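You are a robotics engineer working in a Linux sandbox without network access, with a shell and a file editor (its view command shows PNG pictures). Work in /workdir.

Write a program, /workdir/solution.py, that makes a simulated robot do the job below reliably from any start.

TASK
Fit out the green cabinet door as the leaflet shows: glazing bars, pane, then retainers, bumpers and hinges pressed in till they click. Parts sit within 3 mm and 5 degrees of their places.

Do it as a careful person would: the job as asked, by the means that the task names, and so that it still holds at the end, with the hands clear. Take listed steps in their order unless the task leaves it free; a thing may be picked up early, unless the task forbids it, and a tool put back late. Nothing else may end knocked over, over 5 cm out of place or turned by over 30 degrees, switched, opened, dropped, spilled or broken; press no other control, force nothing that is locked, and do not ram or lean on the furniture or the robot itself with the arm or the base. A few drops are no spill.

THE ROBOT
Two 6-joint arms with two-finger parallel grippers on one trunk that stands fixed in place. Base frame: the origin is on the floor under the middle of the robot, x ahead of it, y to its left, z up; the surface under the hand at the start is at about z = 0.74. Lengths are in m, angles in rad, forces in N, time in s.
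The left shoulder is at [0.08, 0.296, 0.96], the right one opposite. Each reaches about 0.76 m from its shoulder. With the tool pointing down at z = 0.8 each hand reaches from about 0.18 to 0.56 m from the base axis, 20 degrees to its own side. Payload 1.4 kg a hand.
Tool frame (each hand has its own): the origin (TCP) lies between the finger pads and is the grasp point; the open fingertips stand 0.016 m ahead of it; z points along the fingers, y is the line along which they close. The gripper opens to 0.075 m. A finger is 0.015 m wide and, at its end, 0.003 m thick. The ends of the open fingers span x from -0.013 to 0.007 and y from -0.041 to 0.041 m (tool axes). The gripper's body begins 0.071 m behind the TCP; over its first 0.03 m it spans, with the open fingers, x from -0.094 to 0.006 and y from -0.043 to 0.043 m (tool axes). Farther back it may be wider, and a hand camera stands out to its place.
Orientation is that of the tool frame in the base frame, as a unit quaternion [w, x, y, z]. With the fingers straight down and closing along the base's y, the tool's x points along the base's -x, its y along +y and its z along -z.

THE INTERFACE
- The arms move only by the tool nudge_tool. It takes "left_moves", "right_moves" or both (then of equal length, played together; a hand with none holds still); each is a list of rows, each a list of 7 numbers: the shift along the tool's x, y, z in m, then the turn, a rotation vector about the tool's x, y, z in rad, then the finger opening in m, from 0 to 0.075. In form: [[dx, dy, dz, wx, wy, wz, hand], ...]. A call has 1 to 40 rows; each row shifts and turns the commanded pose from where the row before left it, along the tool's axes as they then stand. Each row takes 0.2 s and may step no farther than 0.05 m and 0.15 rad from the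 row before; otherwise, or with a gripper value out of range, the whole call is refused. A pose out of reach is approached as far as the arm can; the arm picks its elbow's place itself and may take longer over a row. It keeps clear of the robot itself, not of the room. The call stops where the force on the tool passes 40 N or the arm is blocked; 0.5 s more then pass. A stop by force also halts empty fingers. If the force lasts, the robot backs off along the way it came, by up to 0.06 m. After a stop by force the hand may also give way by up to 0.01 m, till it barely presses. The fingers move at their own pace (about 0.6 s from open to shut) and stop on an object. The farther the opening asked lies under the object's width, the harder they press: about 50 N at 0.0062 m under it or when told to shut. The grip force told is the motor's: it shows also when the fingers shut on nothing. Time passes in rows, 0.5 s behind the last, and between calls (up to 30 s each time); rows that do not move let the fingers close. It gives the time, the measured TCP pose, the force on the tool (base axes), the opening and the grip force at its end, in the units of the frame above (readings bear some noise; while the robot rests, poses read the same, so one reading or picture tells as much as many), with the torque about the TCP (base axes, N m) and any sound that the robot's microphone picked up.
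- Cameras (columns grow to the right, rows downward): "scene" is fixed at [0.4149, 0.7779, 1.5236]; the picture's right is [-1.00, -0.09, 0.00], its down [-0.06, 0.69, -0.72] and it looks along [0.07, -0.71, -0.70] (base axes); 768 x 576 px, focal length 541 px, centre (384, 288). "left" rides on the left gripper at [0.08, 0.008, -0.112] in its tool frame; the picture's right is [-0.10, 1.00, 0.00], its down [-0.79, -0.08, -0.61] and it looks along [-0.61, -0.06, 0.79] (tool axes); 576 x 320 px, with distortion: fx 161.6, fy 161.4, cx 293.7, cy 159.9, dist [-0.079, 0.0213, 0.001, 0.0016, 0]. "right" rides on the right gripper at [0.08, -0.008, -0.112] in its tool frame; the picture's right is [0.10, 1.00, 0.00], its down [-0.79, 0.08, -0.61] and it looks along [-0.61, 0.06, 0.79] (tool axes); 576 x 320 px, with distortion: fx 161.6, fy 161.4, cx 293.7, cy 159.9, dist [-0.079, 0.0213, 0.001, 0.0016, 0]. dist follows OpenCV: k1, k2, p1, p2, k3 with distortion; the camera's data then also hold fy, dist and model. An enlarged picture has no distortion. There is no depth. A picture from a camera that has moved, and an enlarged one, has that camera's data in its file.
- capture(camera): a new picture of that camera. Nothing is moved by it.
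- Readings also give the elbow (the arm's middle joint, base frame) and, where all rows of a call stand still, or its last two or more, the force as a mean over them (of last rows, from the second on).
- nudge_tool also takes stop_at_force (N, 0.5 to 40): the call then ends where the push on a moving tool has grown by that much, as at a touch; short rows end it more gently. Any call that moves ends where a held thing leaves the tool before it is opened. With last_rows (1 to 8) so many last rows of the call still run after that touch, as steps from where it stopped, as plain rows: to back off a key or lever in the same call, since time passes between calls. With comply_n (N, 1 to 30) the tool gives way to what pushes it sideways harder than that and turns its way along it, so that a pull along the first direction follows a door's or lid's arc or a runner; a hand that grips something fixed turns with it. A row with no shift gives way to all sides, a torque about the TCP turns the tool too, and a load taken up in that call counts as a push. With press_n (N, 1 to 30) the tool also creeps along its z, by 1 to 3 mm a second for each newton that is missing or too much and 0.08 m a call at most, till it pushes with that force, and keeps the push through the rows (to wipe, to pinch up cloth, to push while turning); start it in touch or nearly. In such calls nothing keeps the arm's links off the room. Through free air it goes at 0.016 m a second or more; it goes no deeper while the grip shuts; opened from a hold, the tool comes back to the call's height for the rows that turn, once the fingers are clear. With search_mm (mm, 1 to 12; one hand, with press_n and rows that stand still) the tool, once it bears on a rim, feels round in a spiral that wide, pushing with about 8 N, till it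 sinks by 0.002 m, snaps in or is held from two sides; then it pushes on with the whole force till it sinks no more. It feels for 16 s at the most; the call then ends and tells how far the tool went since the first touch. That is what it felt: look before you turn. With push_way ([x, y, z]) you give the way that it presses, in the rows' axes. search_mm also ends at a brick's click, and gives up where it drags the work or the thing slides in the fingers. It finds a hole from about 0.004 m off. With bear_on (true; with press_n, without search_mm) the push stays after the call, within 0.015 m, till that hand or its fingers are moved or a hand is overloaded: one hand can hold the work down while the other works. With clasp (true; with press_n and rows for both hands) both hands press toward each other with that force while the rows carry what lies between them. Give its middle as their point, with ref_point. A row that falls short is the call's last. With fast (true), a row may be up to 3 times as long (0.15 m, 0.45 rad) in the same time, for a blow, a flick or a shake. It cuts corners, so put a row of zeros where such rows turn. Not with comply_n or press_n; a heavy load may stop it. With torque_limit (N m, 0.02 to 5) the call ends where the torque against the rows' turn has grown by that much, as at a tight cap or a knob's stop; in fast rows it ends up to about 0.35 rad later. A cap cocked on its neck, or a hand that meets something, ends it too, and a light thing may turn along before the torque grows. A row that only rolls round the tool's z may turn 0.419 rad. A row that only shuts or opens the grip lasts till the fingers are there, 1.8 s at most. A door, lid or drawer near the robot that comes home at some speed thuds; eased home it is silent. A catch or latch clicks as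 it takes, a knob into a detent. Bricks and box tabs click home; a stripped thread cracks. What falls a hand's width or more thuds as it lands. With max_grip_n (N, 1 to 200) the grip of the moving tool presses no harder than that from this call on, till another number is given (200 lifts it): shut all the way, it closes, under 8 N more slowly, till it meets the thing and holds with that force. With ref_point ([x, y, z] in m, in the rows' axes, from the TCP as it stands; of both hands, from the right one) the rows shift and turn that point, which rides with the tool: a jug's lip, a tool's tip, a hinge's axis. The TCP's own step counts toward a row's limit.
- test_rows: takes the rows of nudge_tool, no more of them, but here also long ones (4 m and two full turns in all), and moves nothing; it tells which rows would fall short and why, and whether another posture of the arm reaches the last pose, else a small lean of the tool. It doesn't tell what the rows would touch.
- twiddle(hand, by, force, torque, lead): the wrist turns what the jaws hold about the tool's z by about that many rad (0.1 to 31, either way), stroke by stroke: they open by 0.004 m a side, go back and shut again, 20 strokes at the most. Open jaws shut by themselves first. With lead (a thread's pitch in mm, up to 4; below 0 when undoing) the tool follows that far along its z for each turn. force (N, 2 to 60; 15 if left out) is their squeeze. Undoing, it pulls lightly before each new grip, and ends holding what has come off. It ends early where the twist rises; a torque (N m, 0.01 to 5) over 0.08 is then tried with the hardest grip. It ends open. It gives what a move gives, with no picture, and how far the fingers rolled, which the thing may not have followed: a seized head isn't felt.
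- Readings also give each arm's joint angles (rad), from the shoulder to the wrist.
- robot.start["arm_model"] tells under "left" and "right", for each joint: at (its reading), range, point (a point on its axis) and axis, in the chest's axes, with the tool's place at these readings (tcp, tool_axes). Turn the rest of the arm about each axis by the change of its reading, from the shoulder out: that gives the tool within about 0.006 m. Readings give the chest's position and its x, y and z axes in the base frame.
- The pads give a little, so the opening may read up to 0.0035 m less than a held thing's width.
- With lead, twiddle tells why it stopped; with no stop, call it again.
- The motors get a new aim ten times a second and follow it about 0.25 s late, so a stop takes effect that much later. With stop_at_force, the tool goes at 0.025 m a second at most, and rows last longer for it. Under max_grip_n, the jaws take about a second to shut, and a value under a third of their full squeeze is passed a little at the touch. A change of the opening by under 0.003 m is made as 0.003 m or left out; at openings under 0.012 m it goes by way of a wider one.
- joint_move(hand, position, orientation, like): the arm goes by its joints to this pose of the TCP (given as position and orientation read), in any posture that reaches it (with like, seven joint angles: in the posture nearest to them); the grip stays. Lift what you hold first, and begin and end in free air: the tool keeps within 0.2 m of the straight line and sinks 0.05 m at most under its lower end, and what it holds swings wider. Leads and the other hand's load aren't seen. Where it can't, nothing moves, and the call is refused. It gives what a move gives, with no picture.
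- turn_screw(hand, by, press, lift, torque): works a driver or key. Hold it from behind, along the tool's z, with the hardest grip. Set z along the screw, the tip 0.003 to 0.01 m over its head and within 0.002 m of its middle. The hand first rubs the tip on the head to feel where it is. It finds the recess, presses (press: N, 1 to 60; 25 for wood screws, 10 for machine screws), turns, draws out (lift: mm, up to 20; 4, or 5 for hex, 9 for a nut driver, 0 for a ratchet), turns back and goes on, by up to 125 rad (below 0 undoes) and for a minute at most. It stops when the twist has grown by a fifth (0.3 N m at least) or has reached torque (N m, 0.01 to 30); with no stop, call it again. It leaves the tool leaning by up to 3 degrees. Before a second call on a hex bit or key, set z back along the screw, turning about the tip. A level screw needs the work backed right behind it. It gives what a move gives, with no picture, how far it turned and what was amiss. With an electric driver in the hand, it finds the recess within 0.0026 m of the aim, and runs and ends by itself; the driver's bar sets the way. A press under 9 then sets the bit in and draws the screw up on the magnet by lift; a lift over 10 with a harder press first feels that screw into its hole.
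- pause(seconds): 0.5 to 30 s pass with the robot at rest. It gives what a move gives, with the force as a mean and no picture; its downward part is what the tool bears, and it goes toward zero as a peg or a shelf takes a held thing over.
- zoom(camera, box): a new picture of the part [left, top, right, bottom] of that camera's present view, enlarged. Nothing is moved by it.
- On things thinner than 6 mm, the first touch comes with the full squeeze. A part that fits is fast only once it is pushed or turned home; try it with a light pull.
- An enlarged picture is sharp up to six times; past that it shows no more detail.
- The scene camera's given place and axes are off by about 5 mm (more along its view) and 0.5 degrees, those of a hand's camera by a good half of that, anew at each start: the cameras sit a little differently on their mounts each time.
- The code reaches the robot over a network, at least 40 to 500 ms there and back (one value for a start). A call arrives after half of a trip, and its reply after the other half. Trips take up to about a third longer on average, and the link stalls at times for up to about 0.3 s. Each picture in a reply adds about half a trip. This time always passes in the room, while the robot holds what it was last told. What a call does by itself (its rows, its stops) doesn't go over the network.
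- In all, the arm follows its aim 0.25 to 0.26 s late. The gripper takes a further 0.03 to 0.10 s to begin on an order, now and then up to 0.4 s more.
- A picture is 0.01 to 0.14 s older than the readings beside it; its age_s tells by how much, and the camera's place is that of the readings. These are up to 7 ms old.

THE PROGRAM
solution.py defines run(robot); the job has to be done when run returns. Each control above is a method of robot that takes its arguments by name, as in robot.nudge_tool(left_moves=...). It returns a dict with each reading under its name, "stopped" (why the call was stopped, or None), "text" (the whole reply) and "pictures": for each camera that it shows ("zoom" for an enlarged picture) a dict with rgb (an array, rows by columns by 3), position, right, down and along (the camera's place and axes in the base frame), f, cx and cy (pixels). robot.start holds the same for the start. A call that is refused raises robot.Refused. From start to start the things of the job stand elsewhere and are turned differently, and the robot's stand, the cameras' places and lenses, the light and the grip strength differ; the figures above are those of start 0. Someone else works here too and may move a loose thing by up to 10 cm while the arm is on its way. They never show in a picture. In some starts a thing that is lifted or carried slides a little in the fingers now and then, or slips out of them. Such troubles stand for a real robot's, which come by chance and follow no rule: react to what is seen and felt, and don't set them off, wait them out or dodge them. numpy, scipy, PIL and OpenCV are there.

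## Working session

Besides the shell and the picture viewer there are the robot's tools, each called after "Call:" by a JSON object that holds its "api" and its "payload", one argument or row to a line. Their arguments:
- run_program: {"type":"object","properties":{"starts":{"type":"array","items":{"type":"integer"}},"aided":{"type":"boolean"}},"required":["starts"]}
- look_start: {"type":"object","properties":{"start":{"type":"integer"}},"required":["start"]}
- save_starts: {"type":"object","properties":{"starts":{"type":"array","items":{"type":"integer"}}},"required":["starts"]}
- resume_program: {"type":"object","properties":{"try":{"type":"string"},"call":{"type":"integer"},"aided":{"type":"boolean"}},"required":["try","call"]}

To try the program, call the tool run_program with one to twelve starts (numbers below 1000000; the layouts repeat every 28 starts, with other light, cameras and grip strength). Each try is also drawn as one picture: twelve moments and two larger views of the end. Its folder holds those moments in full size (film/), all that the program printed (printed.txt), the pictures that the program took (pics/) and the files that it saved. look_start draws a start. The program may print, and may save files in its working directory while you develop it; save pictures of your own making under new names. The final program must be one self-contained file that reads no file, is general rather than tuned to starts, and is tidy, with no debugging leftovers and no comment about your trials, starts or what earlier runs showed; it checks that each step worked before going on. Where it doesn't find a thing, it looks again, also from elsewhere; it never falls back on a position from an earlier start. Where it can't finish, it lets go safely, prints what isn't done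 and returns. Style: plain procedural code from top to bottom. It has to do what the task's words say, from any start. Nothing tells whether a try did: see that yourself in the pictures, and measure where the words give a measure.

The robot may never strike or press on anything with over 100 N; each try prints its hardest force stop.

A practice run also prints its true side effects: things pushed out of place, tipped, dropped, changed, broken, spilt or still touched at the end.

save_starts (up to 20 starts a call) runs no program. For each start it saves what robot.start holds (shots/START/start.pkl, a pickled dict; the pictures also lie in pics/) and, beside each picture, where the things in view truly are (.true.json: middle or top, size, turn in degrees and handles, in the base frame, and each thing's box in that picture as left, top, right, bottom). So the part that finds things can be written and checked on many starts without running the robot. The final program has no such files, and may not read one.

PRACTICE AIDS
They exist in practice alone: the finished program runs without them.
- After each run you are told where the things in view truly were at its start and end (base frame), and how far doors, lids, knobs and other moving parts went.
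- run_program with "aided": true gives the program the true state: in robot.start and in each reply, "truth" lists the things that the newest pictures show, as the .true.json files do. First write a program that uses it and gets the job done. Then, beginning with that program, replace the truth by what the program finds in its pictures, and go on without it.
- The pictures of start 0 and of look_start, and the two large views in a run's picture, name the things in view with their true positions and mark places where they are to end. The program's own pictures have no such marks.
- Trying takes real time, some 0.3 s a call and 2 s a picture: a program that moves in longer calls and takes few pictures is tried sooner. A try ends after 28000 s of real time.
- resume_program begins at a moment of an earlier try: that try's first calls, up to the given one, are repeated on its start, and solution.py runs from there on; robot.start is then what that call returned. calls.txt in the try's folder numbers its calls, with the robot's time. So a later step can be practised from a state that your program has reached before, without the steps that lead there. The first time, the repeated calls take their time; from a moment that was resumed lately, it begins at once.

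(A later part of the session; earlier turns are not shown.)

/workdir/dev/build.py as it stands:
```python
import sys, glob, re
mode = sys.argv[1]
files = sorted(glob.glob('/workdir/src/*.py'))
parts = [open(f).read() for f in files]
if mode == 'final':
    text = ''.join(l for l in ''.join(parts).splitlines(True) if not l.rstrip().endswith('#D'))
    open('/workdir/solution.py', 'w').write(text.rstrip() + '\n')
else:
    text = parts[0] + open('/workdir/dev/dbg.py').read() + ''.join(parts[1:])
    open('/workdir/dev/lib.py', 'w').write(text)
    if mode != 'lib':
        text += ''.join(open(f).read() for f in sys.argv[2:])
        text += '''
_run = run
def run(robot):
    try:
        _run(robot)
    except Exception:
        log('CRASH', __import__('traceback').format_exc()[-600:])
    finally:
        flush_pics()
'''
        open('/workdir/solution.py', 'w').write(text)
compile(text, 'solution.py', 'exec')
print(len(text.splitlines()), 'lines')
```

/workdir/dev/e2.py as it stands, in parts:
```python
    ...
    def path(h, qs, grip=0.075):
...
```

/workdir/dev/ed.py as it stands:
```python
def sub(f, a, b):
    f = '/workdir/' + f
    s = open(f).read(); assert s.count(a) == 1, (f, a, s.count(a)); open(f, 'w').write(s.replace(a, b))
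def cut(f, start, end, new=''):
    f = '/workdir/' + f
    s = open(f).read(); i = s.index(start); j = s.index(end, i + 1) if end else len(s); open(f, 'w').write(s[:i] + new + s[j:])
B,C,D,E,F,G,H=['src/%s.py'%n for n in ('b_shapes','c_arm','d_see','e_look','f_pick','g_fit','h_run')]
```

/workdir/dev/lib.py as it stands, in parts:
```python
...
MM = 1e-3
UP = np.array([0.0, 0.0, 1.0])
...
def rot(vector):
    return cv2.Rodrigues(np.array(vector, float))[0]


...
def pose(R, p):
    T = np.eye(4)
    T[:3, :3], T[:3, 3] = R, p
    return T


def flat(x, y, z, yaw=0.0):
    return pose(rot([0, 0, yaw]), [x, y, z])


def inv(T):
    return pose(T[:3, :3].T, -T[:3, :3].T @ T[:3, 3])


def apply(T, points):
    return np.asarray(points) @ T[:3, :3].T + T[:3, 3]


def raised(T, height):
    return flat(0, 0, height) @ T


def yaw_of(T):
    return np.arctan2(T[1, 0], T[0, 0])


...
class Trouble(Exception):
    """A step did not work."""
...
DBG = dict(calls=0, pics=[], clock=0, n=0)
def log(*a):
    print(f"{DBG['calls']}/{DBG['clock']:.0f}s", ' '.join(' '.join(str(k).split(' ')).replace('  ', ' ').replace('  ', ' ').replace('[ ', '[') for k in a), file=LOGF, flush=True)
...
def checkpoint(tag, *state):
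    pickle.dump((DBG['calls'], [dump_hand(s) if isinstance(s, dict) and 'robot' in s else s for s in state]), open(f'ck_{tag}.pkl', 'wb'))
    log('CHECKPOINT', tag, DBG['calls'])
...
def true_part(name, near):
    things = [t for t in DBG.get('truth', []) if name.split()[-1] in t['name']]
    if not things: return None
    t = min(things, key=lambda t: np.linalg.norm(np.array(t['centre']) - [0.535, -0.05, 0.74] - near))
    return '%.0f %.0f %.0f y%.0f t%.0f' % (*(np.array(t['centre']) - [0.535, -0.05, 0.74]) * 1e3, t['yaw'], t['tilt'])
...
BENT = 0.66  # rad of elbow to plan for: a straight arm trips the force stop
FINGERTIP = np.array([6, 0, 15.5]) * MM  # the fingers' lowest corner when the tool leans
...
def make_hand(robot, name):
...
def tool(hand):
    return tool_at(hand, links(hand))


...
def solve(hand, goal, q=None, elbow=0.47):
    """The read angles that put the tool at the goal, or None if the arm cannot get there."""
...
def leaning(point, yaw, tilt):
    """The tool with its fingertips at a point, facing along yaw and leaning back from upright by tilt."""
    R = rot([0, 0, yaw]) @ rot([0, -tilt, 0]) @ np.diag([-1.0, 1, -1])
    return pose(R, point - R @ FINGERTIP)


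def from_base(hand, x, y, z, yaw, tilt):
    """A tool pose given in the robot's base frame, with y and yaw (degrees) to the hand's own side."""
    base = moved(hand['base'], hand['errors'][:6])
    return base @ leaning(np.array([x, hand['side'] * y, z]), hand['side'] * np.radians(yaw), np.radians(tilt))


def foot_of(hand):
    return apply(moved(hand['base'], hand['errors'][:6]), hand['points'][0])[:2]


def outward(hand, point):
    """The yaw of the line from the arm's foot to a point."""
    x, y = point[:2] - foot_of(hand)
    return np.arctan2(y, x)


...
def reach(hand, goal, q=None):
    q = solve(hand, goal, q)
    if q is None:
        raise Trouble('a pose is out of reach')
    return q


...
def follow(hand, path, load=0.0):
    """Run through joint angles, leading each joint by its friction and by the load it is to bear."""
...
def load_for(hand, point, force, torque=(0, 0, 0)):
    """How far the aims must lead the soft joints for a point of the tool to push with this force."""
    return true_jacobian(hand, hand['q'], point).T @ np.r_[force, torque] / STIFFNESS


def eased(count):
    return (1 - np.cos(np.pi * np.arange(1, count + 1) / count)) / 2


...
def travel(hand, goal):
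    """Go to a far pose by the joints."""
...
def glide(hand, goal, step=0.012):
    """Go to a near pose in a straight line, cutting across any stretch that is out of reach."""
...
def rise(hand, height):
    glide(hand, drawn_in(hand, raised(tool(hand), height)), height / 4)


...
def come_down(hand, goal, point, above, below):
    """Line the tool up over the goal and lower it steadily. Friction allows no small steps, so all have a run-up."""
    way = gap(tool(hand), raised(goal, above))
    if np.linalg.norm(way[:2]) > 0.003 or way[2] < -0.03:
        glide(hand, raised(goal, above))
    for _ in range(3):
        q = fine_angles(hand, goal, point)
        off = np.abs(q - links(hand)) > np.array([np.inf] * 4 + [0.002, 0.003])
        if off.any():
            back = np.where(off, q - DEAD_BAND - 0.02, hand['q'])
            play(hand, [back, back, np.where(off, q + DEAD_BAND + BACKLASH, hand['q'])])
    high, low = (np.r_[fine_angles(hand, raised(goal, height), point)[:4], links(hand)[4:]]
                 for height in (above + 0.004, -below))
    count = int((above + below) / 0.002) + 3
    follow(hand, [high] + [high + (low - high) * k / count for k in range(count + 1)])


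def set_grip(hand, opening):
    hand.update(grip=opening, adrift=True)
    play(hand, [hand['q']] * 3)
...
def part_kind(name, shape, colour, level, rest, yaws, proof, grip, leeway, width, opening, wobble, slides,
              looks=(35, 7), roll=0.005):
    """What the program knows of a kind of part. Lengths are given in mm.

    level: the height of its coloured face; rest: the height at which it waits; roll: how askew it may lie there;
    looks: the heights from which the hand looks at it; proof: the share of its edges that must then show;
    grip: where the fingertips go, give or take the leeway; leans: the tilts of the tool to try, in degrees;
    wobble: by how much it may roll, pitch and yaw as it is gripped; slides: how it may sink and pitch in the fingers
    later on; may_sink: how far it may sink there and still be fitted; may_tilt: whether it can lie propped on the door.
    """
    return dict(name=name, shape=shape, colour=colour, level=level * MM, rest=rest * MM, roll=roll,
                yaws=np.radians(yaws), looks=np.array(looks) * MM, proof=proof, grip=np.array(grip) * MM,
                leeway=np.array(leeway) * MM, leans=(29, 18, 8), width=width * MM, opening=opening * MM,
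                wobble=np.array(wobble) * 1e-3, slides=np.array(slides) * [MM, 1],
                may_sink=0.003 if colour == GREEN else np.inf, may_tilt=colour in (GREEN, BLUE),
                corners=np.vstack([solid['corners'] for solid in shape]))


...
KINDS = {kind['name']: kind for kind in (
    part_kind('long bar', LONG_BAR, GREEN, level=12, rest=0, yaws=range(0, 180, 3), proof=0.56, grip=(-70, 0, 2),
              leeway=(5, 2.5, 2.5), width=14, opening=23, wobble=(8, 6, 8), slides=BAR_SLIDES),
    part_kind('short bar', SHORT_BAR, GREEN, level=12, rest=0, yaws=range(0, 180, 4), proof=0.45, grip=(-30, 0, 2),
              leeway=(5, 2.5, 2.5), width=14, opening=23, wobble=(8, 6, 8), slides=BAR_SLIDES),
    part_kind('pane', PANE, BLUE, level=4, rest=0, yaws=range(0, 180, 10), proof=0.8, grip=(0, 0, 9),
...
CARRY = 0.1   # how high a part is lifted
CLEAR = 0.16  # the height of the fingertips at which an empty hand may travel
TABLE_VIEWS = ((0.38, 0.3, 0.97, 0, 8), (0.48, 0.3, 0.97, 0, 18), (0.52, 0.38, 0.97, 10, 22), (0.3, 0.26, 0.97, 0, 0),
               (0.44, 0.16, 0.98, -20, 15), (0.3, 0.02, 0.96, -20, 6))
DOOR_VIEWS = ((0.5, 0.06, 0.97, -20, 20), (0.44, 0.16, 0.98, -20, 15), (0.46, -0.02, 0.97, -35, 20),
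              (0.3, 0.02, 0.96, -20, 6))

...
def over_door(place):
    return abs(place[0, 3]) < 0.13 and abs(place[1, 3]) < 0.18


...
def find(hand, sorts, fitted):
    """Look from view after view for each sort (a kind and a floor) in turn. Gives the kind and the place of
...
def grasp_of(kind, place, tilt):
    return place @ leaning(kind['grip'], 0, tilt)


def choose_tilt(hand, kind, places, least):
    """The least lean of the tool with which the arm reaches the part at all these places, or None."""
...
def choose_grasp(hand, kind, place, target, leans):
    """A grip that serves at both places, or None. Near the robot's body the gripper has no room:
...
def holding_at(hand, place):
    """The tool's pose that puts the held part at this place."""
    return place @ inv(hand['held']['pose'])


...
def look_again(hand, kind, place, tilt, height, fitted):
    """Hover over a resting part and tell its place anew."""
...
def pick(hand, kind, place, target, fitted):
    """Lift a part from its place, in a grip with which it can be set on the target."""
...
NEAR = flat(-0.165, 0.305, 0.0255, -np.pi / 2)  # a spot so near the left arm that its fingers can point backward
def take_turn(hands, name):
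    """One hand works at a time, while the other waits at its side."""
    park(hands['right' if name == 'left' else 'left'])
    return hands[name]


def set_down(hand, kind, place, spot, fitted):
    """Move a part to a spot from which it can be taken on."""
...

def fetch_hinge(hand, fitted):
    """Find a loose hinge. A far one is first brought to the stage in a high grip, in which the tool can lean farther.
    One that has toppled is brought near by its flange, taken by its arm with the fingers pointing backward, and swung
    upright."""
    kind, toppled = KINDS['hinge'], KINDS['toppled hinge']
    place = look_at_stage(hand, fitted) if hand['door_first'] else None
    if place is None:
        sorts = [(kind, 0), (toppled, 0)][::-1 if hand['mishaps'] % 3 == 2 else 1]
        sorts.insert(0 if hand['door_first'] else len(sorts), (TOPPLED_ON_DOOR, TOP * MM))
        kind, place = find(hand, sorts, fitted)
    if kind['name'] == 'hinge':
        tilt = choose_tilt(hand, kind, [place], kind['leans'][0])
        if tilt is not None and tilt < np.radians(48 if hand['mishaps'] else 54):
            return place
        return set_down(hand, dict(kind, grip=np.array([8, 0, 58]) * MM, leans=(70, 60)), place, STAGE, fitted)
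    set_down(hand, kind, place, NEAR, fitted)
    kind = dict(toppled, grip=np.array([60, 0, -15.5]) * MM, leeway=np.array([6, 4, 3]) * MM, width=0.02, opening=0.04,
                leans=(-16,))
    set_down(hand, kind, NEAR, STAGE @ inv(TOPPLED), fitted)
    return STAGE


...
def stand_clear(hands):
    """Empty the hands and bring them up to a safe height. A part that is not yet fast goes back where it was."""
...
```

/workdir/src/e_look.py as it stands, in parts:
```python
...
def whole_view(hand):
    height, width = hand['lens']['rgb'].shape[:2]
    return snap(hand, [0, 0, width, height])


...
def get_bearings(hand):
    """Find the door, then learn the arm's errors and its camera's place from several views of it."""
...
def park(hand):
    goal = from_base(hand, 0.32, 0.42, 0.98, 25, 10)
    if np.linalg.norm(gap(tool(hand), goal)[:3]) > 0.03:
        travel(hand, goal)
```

Call:
{"api": "run_program", "payload": {
  "starts": [144,148,150,151,152,154],
  "aided": true
}}

```text
start 144: the program ran to its end; ended at 1003 s after 653 calls; force stops 0; side effects: none; picture: runs/075_start144/film.png
truly, at the start (base frame, m): long glazing bar middle [0.538, 0.188, 0.746], turned 1.0 degrees; short glazing bar middle [0.502, 0.253, 0.746], turned -86.0 degrees; short glazing bar middle [0.483, 0.318, 0.746], turned -92.0 degrees; clear pane middle [0.459, -0.384, 0.757], turned 7.0 degrees; glass retainer middle [0.38, 0.435, 0.758], turned -99.0 degrees; glass retainer middle [0.432, 0.427, 0.758], turned -99.0 degrees; glass retainer middle [0.483, 0.419, 0.758], turned -99.0 degrees; glass retainer middle [0.373, 0.388, 0.758], turned -99.0 degrees; stem bumper middle [0.424, 0.38, 0.757], turned -99.0 degrees; stem bumper middle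 [0.475, 0.371, 0.757], turned -99.0 degrees; cup hinge middle [0.626, 0.266, 0.78], turned -77.0 degrees; cup hinge middle [0.672, 0.382, 0.78], turned -102.0 degrees; green door frame middle [0.535, -0.05, 0.751], turned -90.0 degrees; fittings block middle [0.428, 0.403, 0.748], turned -99.0 degrees
truly, at the end (base frame, m): long glazing bar middle [0.534, -0.049, 0.751], turned -90.0 degrees; short glazing bar middle [0.534, -0.008, 0.751], turned -90.0 degrees; short glazing bar middle [0.534, -0.09, 0.751], turned -90.0 degrees; clear pane middle [0.534, -0.05, 0.774], turned 90.0 degrees; glass retainer middle [0.621, -0.05, 0.765], turned -151.0 degrees; glass retainer middle [0.534, 0.087, 0.765], turned -142.0 degrees; glass retainer middle [0.447, -0.05, 0.765], turned -157.0 degrees; glass retainer middle [0.534, -0.187, 0.765], turned -162.0 degrees; stem bumper middle [0.429, -0.205, 0.763], turned -165.0 degrees; stem bumper middle [0.429, 0.105, 0.763], turned -137.0 degrees; cup hinge middle [0.641, -0.16, 0.79], turned -90.0 degrees; cup hinge middle [0.642, 0.06, 0.79], turned -90.0 degrees; fittings block middle [0.424, 0.402, 0.748], turned -100.0 degrees
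Trying again: a pose is out of reach.

start 148: the program ran to its end; ended at 679 s after 515 calls; force stops 0; side effects: none; picture: runs/075_start148/film.png
truly, at the start (base frame, m): long glazing bar middle [0.538, 0.179, 0.746], turned 1.0 degrees; short glazing bar middle [0.498, 0.254, 0.746], turned -86.0 degrees; short glazing bar middle [0.482, 0.306, 0.746], turned -93.0 degrees; clear pane middle [0.536, -0.371, 0.757], turned -12.0 degrees; glass retainer middle [0.459, 0.408, 0.758], turned -90.0 degrees; glass retainer middle [0.511, 0.408, 0.758], turned -90.0 degrees; glass retainer middle [0.563, 0.408, 0.758], turned -90.0 degrees; glass retainer middle [0.459, 0.36, 0.758], turned -90.0 degrees; stem bumper middle [0.511, 0.36, 0.757], turned -90.0 degrees; stem bumper middle [0.563, 0.36, 0.757], turned -90.0 degrees; cup hinge middle [0.669, 0.266, 0.78], turned -112.0 degrees; cup hinge middle [0.626, 0.366, 0.78], turned -101.0 degrees; green door frame middle [0.535, -0.05, 0.751], turned -90.0 degrees; fittings block middle [0.511, 0.384, 0.748], turned -90.0 degrees
truly, at the end (base frame, m): long glazing bar middle [0.534, -0.049, 0.751], turned -90.0 degrees; short glazing bar middle [0.534, -0.008, 0.751], turned -90.0 degrees; short glazing bar middle [0.534, -0.09, 0.751], turned -90.0 degrees; clear pane middle [0.534, -0.05, 0.774], turned 90.0 degrees; glass retainer middle [0.621, -0.049, 0.765], turned -137.0 degrees; glass retainer middle [0.534, 0.088, 0.765], turned -127.0 degrees; glass retainer middle [0.447, -0.049, 0.765], turned -142.0 degrees; glass retainer middle [0.534, -0.186, 0.765], turned -144.0 degrees; stem bumper middle [0.429, -0.204, 0.763], turned -150.0 degrees; stem bumper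 middle [0.429, 0.106, 0.763], turned -122.0 degrees; cup hinge middle [0.669, 0.266, 0.78], turned -112.0 degrees; cup hinge middle [0.374, 0.065, 0.759], turned -169.0 degrees; fittings block middle [0.504, 0.382, 0.748], turned -90.0 degrees
Trying again: test drop.
Trying again: a pose is out of reach.
Trying again: a pose is out of reach.
Trying again: a pose is out of reach.
Trying again: a pose is out of reach.
Trying again: a pose is out of reach.
Trying again: a pose is out of reach.
Trying again: a pose is out of reach.
Trying again: a pose is out of reach.
Trying again: a pose is out of reach.
Stopped: the hinge could not be fitted. Not done: hinge, hinge.

start 150: the program ran to its end; ended at 772 s after 577 calls; force stops 0; side effects: none; picture: runs/075_start150/film.png
truly, at the start (base frame, m): long glazing bar middle [0.493, 0.182, 0.746], turned -3.0 degrees; short glazing bar middle [0.604, 0.236, 0.746], turned -94.0 degrees; short glazing bar middle [0.517, 0.291, 0.746], turned -96.0 degrees; clear pane middle [0.465, -0.407, 0.757], turned -1.0 degrees; glass retainer middle [0.388, 0.431, 0.758], turned -107.0 degrees; glass retainer middle [0.438, 0.416, 0.758], turned -107.0 degrees; glass retainer middle [0.488, 0.401, 0.758], turned -107.0 degrees; glass retainer middle [0.374, 0.386, 0.758], turned -107.0 degrees; stem bumper middle [0.424, 0.37, 0.757], turned -107.0 degrees; stem bumper middle [0.474, 0.355, 0.757], turned -107.0 degrees; cup hinge middle [0.726, 0.227, 0.78], turned -107.0 degrees; cup hinge middle [0.594, 0.411, 0.78], turned -72.0 degrees; fittings block middle [0.431, 0.393, 0.748], turned -107.0 degrees; green door frame middle [0.535, -0.05, 0.751], turned -90.0 degrees
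truly, at the end (base frame, m): long glazing bar middle [0.534, -0.05, 0.751], turned -90.0 degrees; short glazing bar middle [0.534, -0.009, 0.751], turned -90.0 degrees; short glazing bar middle [0.535, -0.09, 0.751], turned -90.0 degrees; clear pane middle [0.534, -0.05, 0.774], turned 90.0 degrees; glass retainer middle [0.621, -0.049, 0.765], turned -161.0 degrees; glass retainer middle [0.534, 0.088, 0.765], turned -149.0 degrees; glass retainer middle [0.447, -0.049, 0.765], turned -160.0 degrees; glass retainer middle [0.534, -0.186, 0.765], turned -167.0 degrees; stem bumper middle [0.429, -0.204, 0.763], turned -172.0 degrees; stem bumper middle [0.429, 0.106, 0.763], turned -144.0 degrees; cup hinge middle [0.726, 0.227, 0.78], turned -107.0 degrees; cup hinge middle [0.457, 0.032, 0.802], turned -116.0 degrees; fittings block middle [0.427, 0.393, 0.748], turned -107.0 degrees
Trying again: test drop.
Trying again: a pose is out of reach.
Trying again: a pose is out of reach.
Trying again: a pose is out of reach.
Trying again: a pose is out of reach.
Trying again: a pose is out of reach.
Trying again: a pose is out of reach.
Trying again: a pose is out of reach.
Trying again: a pose is out of reach.
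Trying again: a pose is out of reach.
Stopped: the hinge could not be fitted. Not done: hinge, hinge.

start 151: the program ran to its end; ended at 683 s after 518 calls; force stops 0; side effects: none; picture: runs/075_start151/film.png
truly, at the start (base frame, m): long glazing bar middle [0.409, 0.208, 0.746], turned 2.0 degrees; short glazing bar middle [0.546, 0.169, 0.746], turned -88.0 degrees; short glazing bar middle [0.474, 0.291, 0.746], turned -101.0 degrees; clear pane middle [0.496, -0.365, 0.757], turned 14.0 degrees; glass retainer middle [0.414, 0.412, 0.758], turned -89.0 degrees; glass retainer middle [0.466, 0.413, 0.758], turned -89.0 degrees; glass retainer middle [0.518, 0.413, 0.758], turned -89.0 degrees; glass retainer middle [0.415, 0.364, 0.758], turned -89.0 degrees; stem bumper middle [0.467, 0.365, 0.757], turned -89.0 degrees; stem bumper middle [0.518, 0.365, 0.757], turned -89.0 degrees; cup hinge middle [0.653, 0.265, 0.78], turned -96.0 degrees; cup hinge middle [0.662, 0.363, 0.78], turned -123.0 degrees; fittings block middle [0.466, 0.389, 0.748], turned -89.0 degrees; green door frame middle [0.535, -0.05, 0.751], turned -90.0 degrees
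truly, at the end (base frame, m): long glazing bar middle [0.535, -0.049, 0.751], turned -90.0 degrees; short glazing bar middle [0.534, -0.009, 0.751], turned -90.0 degrees; short glazing bar middle [0.535, -0.091, 0.751], turned -90.0 degrees; clear pane middle [0.536, -0.05, 0.774], turned 90.0 degrees; glass retainer middle [0.622, -0.05, 0.765], turned -138.0 degrees; glass retainer middle [0.535, 0.087, 0.765], turned -125.0 degrees; glass retainer middle [0.448, -0.049, 0.765], turned -143.0 degrees; glass retainer middle [0.534, -0.187, 0.765], turned -146.0 degrees; stem bumper middle [0.429, -0.204, 0.763], turned -151.0 degrees; stem bumper middle [0.43, 0.106, 0.763], turned -124.0 degrees; cup hinge middle [0.448, 0.002, 0.802], turned -86.0 degrees; cup hinge middle [0.662, 0.363, 0.78], turned -123.0 degrees; fittings block middle [0.462, 0.387, 0.748], turned -89.0 degrees
Trying again: test drop.
Trying again: a pose is out of reach.
Trying again: a pose is out of reach.
Trying again: a pose is out of reach.
Trying again: a pose is out of reach.
Trying again: a pose is out of reach.
Trying again: a pose is out of reach.
Trying again: a pose is out of reach.
Trying again: a pose is out of reach.
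Trying again: a pose is out of reach.
Stopped: the hinge could not be fitted. Not done: hinge, hinge.

start 152: the program ran to its end; ended at 798 s after 513 calls; force stops 0; side effects: none; picture: runs/075_start152/film.png
truly, at the start (base frame, m): long glazing bar middle [0.52, 0.194, 0.746], turned 4.0 degrees; short glazing bar middle [0.51, 0.247, 0.746], turned -82.0 degrees; short glazing bar middle [0.497, 0.317, 0.746], turned -107.0 degrees; clear pane middle [0.43, -0.381, 0.757], turned 22.0 degrees; glass retainer middle [0.451, 0.433, 0.758], turned -90.0 degrees; glass retainer middle [0.503, 0.433, 0.758], turned -90.0 degrees; glass retainer middle [0.555, 0.433, 0.758], turned -90.0 degrees; glass retainer middle [0.451, 0.385, 0.758], turned -90.0 degrees; stem bumper middle [0.503, 0.385, 0.757], turned -90.0 degrees; stem bumper middle [0.555, 0.385, 0.757], turned -90.0 degrees; cup hinge middle [0.702, 0.256, 0.78], turned -106.0 degrees; cup hinge middle [0.674, 0.364, 0.78], turned -85.0 degrees; green door frame middle [0.535, -0.05, 0.751], turned -90.0 degrees; fittings block middle [0.503, 0.409, 0.748], turned -90.0 degrees
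truly, at the end (base frame, m): long glazing bar middle [0.534, -0.05, 0.751], turned -90.0 degrees; short glazing bar middle [0.534, -0.009, 0.751], turned -90.0 degrees; short glazing bar middle [0.535, -0.091, 0.751], turned -90.0 degrees; clear pane middle [0.535, -0.049, 0.774], turned 90.0 degrees; glass retainer middle [0.621, -0.05, 0.765], turned -141.0 degrees; glass retainer middle [0.534, 0.087, 0.765], turned -130.0 degrees; glass retainer middle [0.447, -0.05, 0.765], turned -146.0 degrees; glass retainer middle [0.534, -0.187, 0.765], turned -149.0 degrees; stem bumper middle [0.429, -0.205, 0.763], turned -153.0 degrees; stem bumper middle [0.429, 0.105, 0.763], turned -126.0 degrees; cup hinge middle [0.702, 0.256, 0.78], turned -106.0 degrees; cup hinge middle [0.451, 0.027, 0.802], turned -117.0 degrees; fittings block middle [0.499, 0.408, 0.748], turned -90.0 degrees
Trying again: test drop.
Trying again: a pose is out of reach.
Trying again: a pose is out of reach.
Trying again: a pose is out of reach.
Trying again: a pose is out of reach.
Trying again: a pose is out of reach.
Trying again: a pose is out of reach.
Trying again: a pose is out of reach.
Trying again: a pose is out of reach.
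Trying again: a pose is out of reach.
Stopped: the hinge could not be fitted. Not done: hinge, hinge.

start 154: the program ran to its end; ended at 952 s after 628 calls; force stops 0; side effects: none; picture: runs/075_start154/film.png
truly, at the start (base frame, m): long glazing bar middle [0.471, 0.196, 0.746], turned 2.0 degrees; short glazing bar middle [0.554, 0.238, 0.746], turned -93.0 degrees; short glazing bar middle [0.476, 0.288, 0.746], turned -96.0 degrees; clear pane middle [0.645, -0.394, 0.757], turned -29.0 degrees; glass retainer middle [0.458, 0.429, 0.758], turned -106.0 degrees; glass retainer middle [0.508, 0.415, 0.758], turned -106.0 degrees; glass retainer middle [0.558, 0.401, 0.758], turned -106.0 degrees; glass retainer middle [0.445, 0.383, 0.758], turned -106.0 degrees; stem bumper middle [0.495, 0.369, 0.757], turned -106.0 degrees; stem bumper middle [0.545, 0.354, 0.757], turned -106.0 degrees; cup hinge middle [0.691, 0.283, 0.78], turned -93.0 degrees; cup hinge middle [0.647, 0.398, 0.78], turned -71.0 degrees; fittings block middle [0.501, 0.392, 0.748], turned -106.0 degrees; green door frame middle [0.535, -0.05, 0.751], turned -90.0 degrees
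truly, at the end (base frame, m): long glazing bar middle [0.536, -0.049, 0.751], turned -90.0 degrees; short glazing bar middle [0.536, -0.008, 0.751], turned -90.0 degrees; short glazing bar middle [0.536, -0.091, 0.751], turned -90.0 degrees; clear pane middle [0.536, -0.049, 0.774], turned 90.0 degrees; glass retainer middle [0.622, -0.049, 0.765], turned -157.0 degrees; glass retainer middle [0.535, 0.088, 0.765], turned -145.0 degrees; glass retainer middle [0.448, -0.049, 0.765], turned -160.0 degrees; glass retainer middle [0.535, -0.186, 0.765], turned -165.0 degrees; stem bumper middle [0.43, -0.204, 0.763], turned -169.0 degrees; stem bumper middle [0.43, 0.106, 0.763], turned -141.0 degrees; cup hinge middle [0.691, 0.283, 0.78], turned -93.0 degrees; cup hinge middle [0.759, 0.397, 0.757], turned -92.0 degrees; fittings block middle [0.495, 0.392, 0.748], turned -106.0 degrees
Trying again: a part slipped out of the left hand.
Trying again: a pose is out of reach.
Trying again: a pose is out of reach.
Trying again: a pose is out of reach.
Trying again: a pose is out of reach.
Trying again: a pose is out of reach.
Trying again: a pose is out of reach.
Trying again: a pose is out of reach.
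Trying again: a pose is out of reach.
Trying again: a pose is out of reach.
Stopped: the hinge could not be fitted. Not done: hinge, hinge.
```

```bash
cd /workdir; for s in 144 148 154; do echo == $s; grep "TROUBLE\|where\|DROPPED\|PICK left hinge\|STAGE LOOK" runs/075_start$s/log.txt | cut -c1-190 | head -7; done
```

```text
== 144
505/767s PICK left hinge [88.2 321.2 0.2] yaw 13 tilt 29
522/794s TROUBLE a pose is out of reach ['-108 72 155 y-90 t1', '137 432 40 y-102 t0']
522/794s  where reach < glide < land < set_down < fit_part [array([696.4, 556.9, 1400.7, 799.6, 1862.2, 596.6]), array([-446.9, 74.1, 1671.4, 1288.1, 1582.7, -56.1])]
538/821s PICK left hinge [89.6 320.2 0.2] yaw 13 tilt 29
615/939s PICK left hinge [135.1 437.7 0.3] yaw -13 tilt 45
== 148
493/645s PICK left hinge [91.5 421.2 0.2] yaw -11 tilt 32
512/670s DROPPED 0.35 -161 118 21 y-169 t110
512/670s TROUBLE test drop ['134 316 40 y-112 t0', '-161 118 21 y-169 t110']
512/670s  where land < set_down < fit_part [array([665.1, 1035. , 790.6, 1144.6, 1618.9, 3.8]), array([-434.3, 82. , 1662. , 1221.9, 1576.2, -3.3])]
514/674s TROUBLE a pose is out of reach ['134 316 40 y-112 t0', '-161 115 19 y-169 t111']
514/674s  where reach < travel < look_at_stage < fetch_hinge < fit_part [array([664.1, 891.5, 805.8, 1282.6, 1619.8, 2. ]), array([-434.3, 82. , 1662. , 1221.9, 1576.2, -3.3])]
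514/674s TROUBLE a pose is out of reach ['134 316 40 y-112 t0', '-161 115 19 y-169 t111']
== 154
609/920s PICK left hinge [112.4 451.6 0.3] yaw 19 tilt 33
623/942s TROUBLE a part slipped out of the left hand ['156 333 40 y-93 t0', '214 447 25 y-91 t79']
623/942s  where play < follow < glide < pick < set_down < fit_part [array([-160.7, 1027.4, 666.6, 825.7, 1646. , 153.6]), array([-439.9, 81.5, 1666.3, 1247.7, 1597.5, -19.3])]
627/948s TROUBLE a pose is out of reach ['156 333 40 y-93 t0', '224 447 17 y-92 t94']
627/948s  where reach < travel < look_at_stage < fetch_hinge < fit_part [array([-153.5, 873.1, 847.9, 820.2, 1652.9, 162. ]), array([-439.9, 81.5, 1666.3, 1247.7, 1597.5, -19.3])]
627/948s TROUBLE a pose is out of reach ['156 333 40 y-93 t0', '224 447 17 y-92 t94']
627/948s  where reach < travel < look_at_stage < fetch_hinge < fit_part [array([-153.5, 873.1, 847.9, 820.2, 1652.9, 162. ]), array([-439.9, 81.5, 1666.3, 1247.7, 1597.5, -19.3])]
```

```bash
cd /workdir; python3 dev/build.py lib; cat > /tmp/t4.py <<'E'
import sys, glob
sys.path.insert(0,'/workdir/dev')
from lib import *
hs=[pickle.load(open(f,'rb'))[1] for f in sorted(glob.glob('/workdir/runs/07[45]_*/ck_done10.pkl'))]
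for v in TABLE_VIEWS+DOOR_VIEWS+((0.46,0.06,0.97,-20,22),(0.42,-0.0,0.96,-35,22),(0.48,0.08,0.95,-25,28)):
    print(v,[sum(solve(h[k],from_base(h[k],*v),h[k]['at']) is not None for h in hs) for k in (0,1)],len(hs))
for run in ('075_start154','074_start149','067_start24','065_start24','068_start153','072_start60'):
    for f in sorted(glob.glob(f'/workdir/runs/{run}/ck_trouble*.pkl'),key=lambda f:int(f.split('trouble')[1][:-4]))[:3]:
        n,st=pickle.load(open(f,'rb'))
        print(run,n,[(h['name'],(apply(tool(h),FINGERTIP)*1e3).round()) for h in st[:2]])
E
python3 /tmp/t4.py; grep -B3 -A1 "slipped out" runs/075_start154/log.txt runs/074_start149/log.txt runs/056_start61/log.txt runs/031_start37/log.txt | cut -c1-330
```

```text
1710 lines
(0.38, 0.3, 0.97, 0, 8) [12, 12] 12
(0.48, 0.3, 0.97, 0, 18) [12, 12] 12
(0.52, 0.38, 0.97, 10, 22) [12, 12] 12
(0.3, 0.26, 0.97, 0, 0) [12, 12] 12
(0.44, 0.16, 0.98, -20, 15) [12, 12] 12
(0.3, 0.02, 0.96, -20, 6) [12, 12] 12
(0.5, 0.06, 0.97, -20, 20) [0, 0] 12
(0.44, 0.16, 0.98, -20, 15) [12, 12] 12
(0.46, -0.02, 0.97, -35, 20) [0, 0] 12
(0.3, 0.02, 0.96, -20, 6) [12, 12] 12
(0.46, 0.06, 0.97, -20, 22) [12, 12] 12
(0.42, -0.0, 0.96, -35, 22) [12, 12] 12
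(0.48, 0.08, 0.95, -25, 28) [12, 12] 12
075_start154 623 [('left', array([120., 454., 145.])), ('right', array([-223., -377.,  241.]))]
075_start154 627 [('left', array([ 93., 445., 170.])), ('right', array([-223., -377.,  241.]))]
074_start149 541 [('left', array([-74.,  63.,  99.])), ('right', array([-221., -364.,  243.]))]
074_start149 570 [('left', array([168., 428., 150.])), ('right', array([-221., -364.,  243.]))]
074_start149 586 [('left', array([-70., 370., 232.])), ('right', array([-221., -364.,  243.]))]
067_start24 649 [('left', array([198., 314., 149.])), ('right', array([-207., -369.,  238.]))]
067_start24 701 [('left', array([-255.,   79.,  225.])), ('right', array([-207., -369.,  238.]))]
067_start24 749 [('left', array([-251.,   78.,  227.])), ('right', array([-207., -369.,  238.]))]
065_start24 641 [('left', array([204., 316.,  57.])), ('right', array([-208., -369.,  239.]))]
065_start24 660 [('left', array([197., 314., 119.])), ('right', array([-208., -369.,  239.]))]
065_start24 713 [('left', array([-252.,   76.,  228.])), ('right', array([-208., -369.,  239.]))]
068_start153 226 [('left', array([-211.,  469.,  243.])), ('right', array([ 16., -67., 121.]))]
068_start153 242 [('left', array([-211.,  469.,  243.])), ('right', array([-225.,   31.,  217.]))]
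068_start153 254 [('left', array([-211.,  469.,  243.])), ('right', array([-226.,   30.,  219.]))]
072_start60 69 [('left', array([-41., 211., 114.])), ('right', array([ 320., -419.,  241.]))]
072_start60 121 [('left', array([-185.,   59.,   37.])), ('right', array([ 320., -419.,  241.]))]
072_start60 142 [('left', array([-199.,  140.,   36.])), ('right', array([ 320., -419.,  241.]))]
runs/075_start154/log.txt-620/938s  grasp miss [3. 0.4 5.8]
runs/075_start154/log.txt-621/939s  width 0.0172 59.9 [34.8 -0.2 46.6]
runs/075_start154/log.txt-623/942s  !! stopped in row 5 (left hand): the held thing left the tool; the commanded pose is now the measured one []
runs/075_start154/log.txt:623/942s TROUBLE a part slipped out of the left hand ['156 333 40 y-93 t0', '214 447 25 y-91 t79']
runs/075_start154/log.txt-623/942s  where play < follow < glide < pick < set_down < fit_part [array([-160.7, 1027.4, 666.6, 825.7, 1646. , 153.6]), array([-439.9, 81.5, 1666.3, 1247.7, 1597.5, -19.3])]
--
runs/074_start149/log.txt-567/869s  grasp miss [-0.8 1.4 -0.7]
runs/074_start149/log.txt-568/870s  width 0.0174 59.3 [62.2 -1.1 28.8]
runs/074_start149/log.txt-570/874s  !! stopped in row 6 (left hand): the held thing left the tool; the commanded pose is now the measured one []
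runs/074_start149/log.txt:570/874s TROUBLE a part slipped out of the left hand ['-87 80 62 y-116 t0', '218 374 18 y-127 t91']
runs/074_start149/log.txt-570/874s  where play < follow < glide < pick < set_down < fetch_hinge < fit_part [array([-212.1, 896.4, 1302.1, -179.6, 1085.4, -262.1]), array([-420.2, 67.8, 1674.2, 1230.8, 1568. , 68.3])]
--
runs/056_start61/log.txt-504/735s  grasp miss [-0.4 1. 0.5]
runs/056_start61/log.txt-505/737s  width 0.0174 57.7 [26.7 -1. 45.7]
runs/056_start61/log.txt-507/740s  !! stopped in row 5 (left hand): the held thing left the tool; the commanded pose is now the measured one []
runs/056_start61/log.txt:507/740s TROUBLE a part slipped out of the left hand ['79 310 40 y-97 t0', '162 442 17 y-102 t93']
runs/056_start61/log.txt-513/748s  part 0.0 0 [70.9 313.2 0. ] [0. 0. 0. 0. 0. 0.] 0.0
--
runs/031_start37/log.txt-557/903s  grasp miss [2.8 1. 4.4]
runs/031_start37/log.txt-558/904s  width 0.0173 59.3 [33. -1. 46.4]
runs/031_start37/log.txt-560/908s  !! stopped in row 5 (left hand): the held thing left the tool; the commanded pose is now the measured one []
runs/031_start37/log.txt:560/908s TROUBLE a part slipped out of the left hand ['187 293 18 y-94 t92', '161 426 40 y-110 t0']
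runs/031_start37/log.txt-568/920s  part 1.0 18 [155.7 430.9 0. ] [-0.2 2.2 0. -0.1 -0.1 49.2] 0.88
```

```bash
cd /workdir; cat > /tmp/t5.py <<'E'
import sys, glob
sys.path.insert(0,'/workdir/dev')
from lib import *
import lib
hs=[pickle.load(open(f,'rb'))[1][0] for f in sorted(glob.glob('/workdir/runs/07[45]_*/ck_done10.pkl'))][:8]
lib.grasp_of=lambda kind,place,tilt: place @ leaning(kind['grip'], kind.get('turn',0), tilt)
K=KINDS['toppled hinge']
for name,(x,y,w) in dict(s154=(184,448,-2),s149=(186,398,-37),s24a=(204,272,-67),s37=(147,296,-4)).items():
    place=flat(x*MM,y*MM,0.0255,np.radians(w))
    for bent in (0.66,0.58):
      lib.BENT=bent
      for g,turn in (((17,0,-11),0),((9,0,9),1),((4,0,9),1)):
        out=[]
        for h in hs:
            k=dict(K,grip=np.array(g)*MM,turn=turn*(outward(h,place[:3,3])-yaw_of(place)))
            t=lib.choose_tilt(h,k,[place],29)
            out.append(None if t is None else round(np.degrees(t)))
        print(name,bent,g,out, round(np.linalg.norm(place[:2,3]-foot_of(hs[0])),3))
print([foot_of(h).round(3).tolist() for h in hs])
E
python3 /tmp/t5.py; grep -l "topple\|pitch" dev/e*.py
```

```text
s154 0.66 (17, 0, -11) [53, 55, 57, 54, 55, 55, 53, 55] 0.67
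s154 0.66 (9, 0, 9) [52, 53, 55, 52, 53, 54, 51, 53] 0.67
s154 0.66 (4, 0, 9) [50, 52, 54, 51, 52, 52, 50, 52] 0.67
s154 0.58 (17, 0, -11) [52, 54, 56, 53, 54, 54, 52, 54] 0.67
s154 0.58 (9, 0, 9) [51, 52, 54, 51, 52, 53, 50, 52] 0.67
s154 0.58 (4, 0, 9) [49, 51, 53, 50, 51, 51, 49, 51] 0.67
s149 0.66 (17, 0, -11) [None, None, None, None, None, None, None, None] 0.667
s149 0.66 (9, 0, 9) [50, 52, 54, 51, 52, 52, 50, 52] 0.667
s149 0.66 (4, 0, 9) [49, 51, 53, 50, 51, 51, 49, 51] 0.667
s149 0.58 (17, 0, -11) [None, None, None, None, None, None, None, None] 0.667
s149 0.58 (9, 0, 9) [49, 51, 53, 50, 51, 51, 49, 51] 0.667
s149 0.58 (4, 0, 9) [48, 50, 52, 49, 50, 51, 48, 50] 0.667
s24a 0.66 (17, 0, -11) [None, None, None, None, None, None, None, None] 0.687
s24a 0.66 (9, 0, 9) [55, 57, 58, 56, 56, 57, 54, 56] 0.687
s24a 0.66 (4, 0, 9) [54, 56, 58, 55, 56, 57, 54, 56] 0.687
s24a 0.58 (17, 0, -11) [None, None, None, None, None, None, None, None] 0.687
s24a 0.58 (9, 0, 9) [54, 56, 57, 55, 55, 56, 53, 55] 0.687
s24a 0.58 (4, 0, 9) [53, 55, 57, 54, 55, 56, 53, 55] 0.687
s37 0.66 (17, 0, -11) [43, 44, 46, 44, 44, 45, 42, 44] 0.628
s37 0.66 (9, 0, 9) [42, 44, 45, 43, 43, 44, 42, 43] 0.628
s37 0.66 (4, 0, 9) [41, 42, 44, 42, 42, 43, 41, 42] 0.628
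s37 0.58 (17, 0, -11) [42, 43, 45, 43, 43, 44, 41, 43] 0.628
s37 0.58 (9, 0, 9) [41, 43, 44, 42, 43, 43, 41, 43] 0.628
s37 0.58 (4, 0, 9) [40, 42, 43, 41, 41, 42, 40, 41] 0.628
[[-0.479, 0.349], [-0.487, 0.35], [-0.494, 0.347], [-0.483, 0.355], [-0.487, 0.348], [-0.488, 0.356], [-0.48, 0.348], [-0.487, 0.348]]
dev/e26.py
dev/e27.py
dev/e30.py
dev/e36.py
```

```bash
cd /workdir; cat dev/e27.py; echo ------; cat dev/e30.py
```

```text
def truth_place(hand, near):
    things = [t for t in DBG['truth'] if 'hinge' in t['name'] and t['tilt'] > 45]
    t = things[0]
    log('TRUTH', t['centre'], t['yaw'], t['tilt'])
    c = np.array(t['centre']) - [0.535, -0.05, 0.74]
    return flat(c[0], c[1], 0, np.radians(t['yaw'] + 90)) @ flat(-0.0395, 0, 0)
_look, _find, _first = look_again, find, [1]
def look_again(hand, kind, place, tilt, height, fitted):
    if kind['name'] != 'toppled hinge':
        return _look(hand, kind, place, tilt, height, fitted)
    if height > 0.02:
        for h in (0.1, 0.07):
            glide(hand, raised(grasp_of(kind, place, tilt), h))
            p = close_up(hand, apply(place, kind['corners']), 12); log('PIC', p['n'], place[:3, 3] * 1e3, np.degrees(yaw_of(place)))
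    hover(hand, raised(grasp_of(kind, place, tilt), height))
    p = close_up(hand, apply(place, kind['corners']), 12); log('PIC', p['n'], place[:3, 3] * 1e3, np.degrees(yaw_of(place)))
    return truth_place(hand, place)
def find2(hand, sorts, fitted):
    if sorts[0][0]['name'] == 'toppled hinge':
        for view in SURVEY_VIEWS[1:3]:
            travel(hand, from_base(hand, *view)); survey(hand, sorts[0][0], fitted, 0)
        return sorts[0][0], truth_place(hand, None)
    return _find(hand, sorts, fitted)
find = find2
------

_fit_part = fit_part
def fit_part(hands, name, kind, target, fitted):
    hand = hands['left']
    if len(fitted) == 10 + int(abs(hand['robot'].start['left_position'][0]) * 1e4) % 2:
        stand_clear(hands); take_turn(hands, 'left'); hand['mishaps'] = 0
        place = find(hand, [(kind, 0)], fitted)[1]
        set_grip(hand, 0.0)
        k = dict(kind, grip=np.array([-25, 0, 70]) * MM)
        tilt = choose_tilt(hand, k, [place, place @ flat(0.075, 0, -0.03)], 29)
        if tilt is not None:
            travel(hand, raised(grasp_of(k, place, tilt), 0.05))
            glide(hand, grasp_of(k, place, tilt))
            glide(hand, grasp_of(k, place @ flat(0.075, 0, -0.012), tilt))
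            set_grip(hand, 0.03)
            rise(hand, 0.1)
            whole_view(hand)
            log('TEST', len(fitted), true_part('hinge', place[:3, 3]))
            checkpoint('toppled', *hands.values(), fitted)
    return _fit_part(hands, name, kind, target, fitted)
```

```bash
cd /workdir; PYTHONPATH=dev python3 - <<'E'
from ed import *
sub(F,"""DOOR_VIEWS = ((0.5, 0.06, 0.97, -20, 20), (0.44, 0.16, 0.98, -20, 15), (0.46, -0.02, 0.97, -35, 20),
              (0.3, 0.02, 0.96, -20, 6))""","""DOOR_VIEWS = ((0.44, 0.16, 0.98, -20, 15), (0.46, 0.06, 0.97, -20, 22), (0.3, 0.02, 0.96, -20, 6))""")
sub(F,"return place @ leaning(kind['grip'], 0, tilt)","return place @ leaning(kind['grip'], kind['turn'], tilt)")
sub(F,"leeway=np.array(leeway) * MM, leans=(29, 18, 8), width=width * MM, opening=opening * MM,","leeway=np.array(leeway) * MM, turn=0, leans=(29, 18, 8), width=width * MM, opening=opening * MM,")
sub(F,"grip: where the fingertips go, give or take the leeway; leans: the tilts of the tool to try, in degrees;","grip: where the fingertips go, give or take the leeway; turn, leans: the tool's yaw and its tilts to try (degrees);")
sub(H,'''def fetch_hinge(hand, fitted):''','''def draw_near(hand, kind, place, fitted):
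    """Lay the fingertips on the cup of a toppled hinge that is too far off to be gripped, and draw it nearer."""
    out = outward(hand, place[:3, 3])
    kind = dict(kind, grip=np.array([9, 0, 8]) * MM, turn=out - yaw_of(place))
    tilt = choose_tilt(hand, kind, [place], kind['leans'][0])
    if tilt is None:
        raise Trouble('the %s is out of reach' % kind['name'])
    set_grip(hand, 0.014)
    travel(hand, raised(grasp_of(kind, place, tilt), CARRY))
    for height in kind['looks']:
        place = look_again(hand, kind, place, tilt, height, fitted)
    come_down(hand, grasp_of(kind, place, tilt), FINGERTIP, 0.012, 0.004)
    start = flat(*apply(place, kind['grip']), out)
    log('DRAW', place[:3, 3] * 1e3, round(np.degrees(yaw_of(place))), round(np.degrees(tilt)), apply(inv(place) @ tool(hand), FINGERTIP) * 1e3, true_part('hinge', place[:3, 3])); whole_view(hand)  #D
    path = [reach(hand, start @ leaning([-0.07 * k, 0, 0], 0, tilt - 0.3 * k)) for k in eased(14)]
    follow(hand, path, load_for(hand, FINGERTIP, -2 * UP))
    whole_view(hand); log('DRAWN', apply(inv(start) @ tool(hand), FINGERTIP) * 1e3, true_part('hinge', place[:3, 3]))  #D
    rise(hand, CLEAR - start[2, 3])


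def fetch_hinge(hand, fitted):''')
sub(H,"""    set_down(hand, kind, place, NEAR, fitted)
""","""    for _ in range(3):
        if over_door(place) or choose_grasp(hand, kind, place, NEAR, kind['leans']):
            break
        draw_near(hand, kind, place, fitted)
        _, place = find(hand, [(kind, 0)], fitted)
    set_down(hand, kind, place, NEAR, fitted)
""")
E
cat > dev/e37.py <<'E'

def run(robot):
    hands = DBG['hands'] = {name: make_hand(robot, name) for name in ('left', 'right')}
    rng = np.random.default_rng(int(abs(robot.start['left_position'][0] * robot.start['right_position'][1]) * 1e9))
    fitted = []; DBG['part'] = 'hinge'
    hand = take_turn(hands, 'left')
    get_bearings(hand)
    kind = dict(KINDS['hinge'], grip=np.array([8, 0, 58]) * MM, leans=(74, 70, 60))
    for attempt in range(3):
        hand['mishaps'] = 2 * (attempt == 0)
        place = find(hand, [(kind, 0)], fitted)[1] if attempt == 0 else place
        try:
            pick(hand, kind, place, place, fitted)
        except Trouble as t:
            log('HARNESS', t); stand_clear(hands); break
        y = np.clip(place[1, 3], 0.3, 0.45) + 0.02
        yaw = -rng.uniform(0.3, 0.9)
        for x in np.arange(0.19, 0.05, -0.01):
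            goal = holding_at(hand, flat(x, y, 0.09, yaw) @ pose(rot([0, 0.42, 0]), [0, 0, 0]))
            if solve(hand, goal, elbow=BENT) is not None: break
        glide(hand, goal)
        hand.update(held=None); set_grip(hand, 0.04); robot.pause(seconds=1.0); DBG['calls'] += 1
        stand_clear(hands)
        travel(hand, from_base(hand, *TABLE_VIEWS[2])); whole_view(hand)
        log('DROPPED', round(x, 2), round(np.degrees(yaw)), true_part('hinge', np.array([x, y, 0])))
        t = min([t for t in DBG['truth'] if 'hinge' in t['name']], key=lambda t: np.hypot(t['centre'][0] - 0.535 - x, t['centre'][1] + 0.05 - y))
        if t['tilt'] > 45: break
        place = flat(t['centre'][0] - 0.535, t['centre'][1] + 0.05, 0, np.radians(t['yaw'] + 90))
    checkpoint('dropped', hands['left'], hands['right'], fitted)
    for k in range(3):
        try:
            hand.update(mishaps=2 + 3 * k, door_first=False); stand_clear(hands)
            place = fetch_hinge(hand, fitted)
            log('RESULT', place[:3, 3] * 1e3, true_part('hinge', place[:3, 3])); break
        except Trouble as t:
            log('TROUBLE', t, [true_part('hinge', np.array(t['centre']) - [0.535, -0.05, 0.74]) for t in DBG['truth'] if 'hinge' in t['name']])
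    stand_clear(hands); park(hand)
E
python3 dev/build.py dev dev/e37.py
```

```text
1780 lines
```

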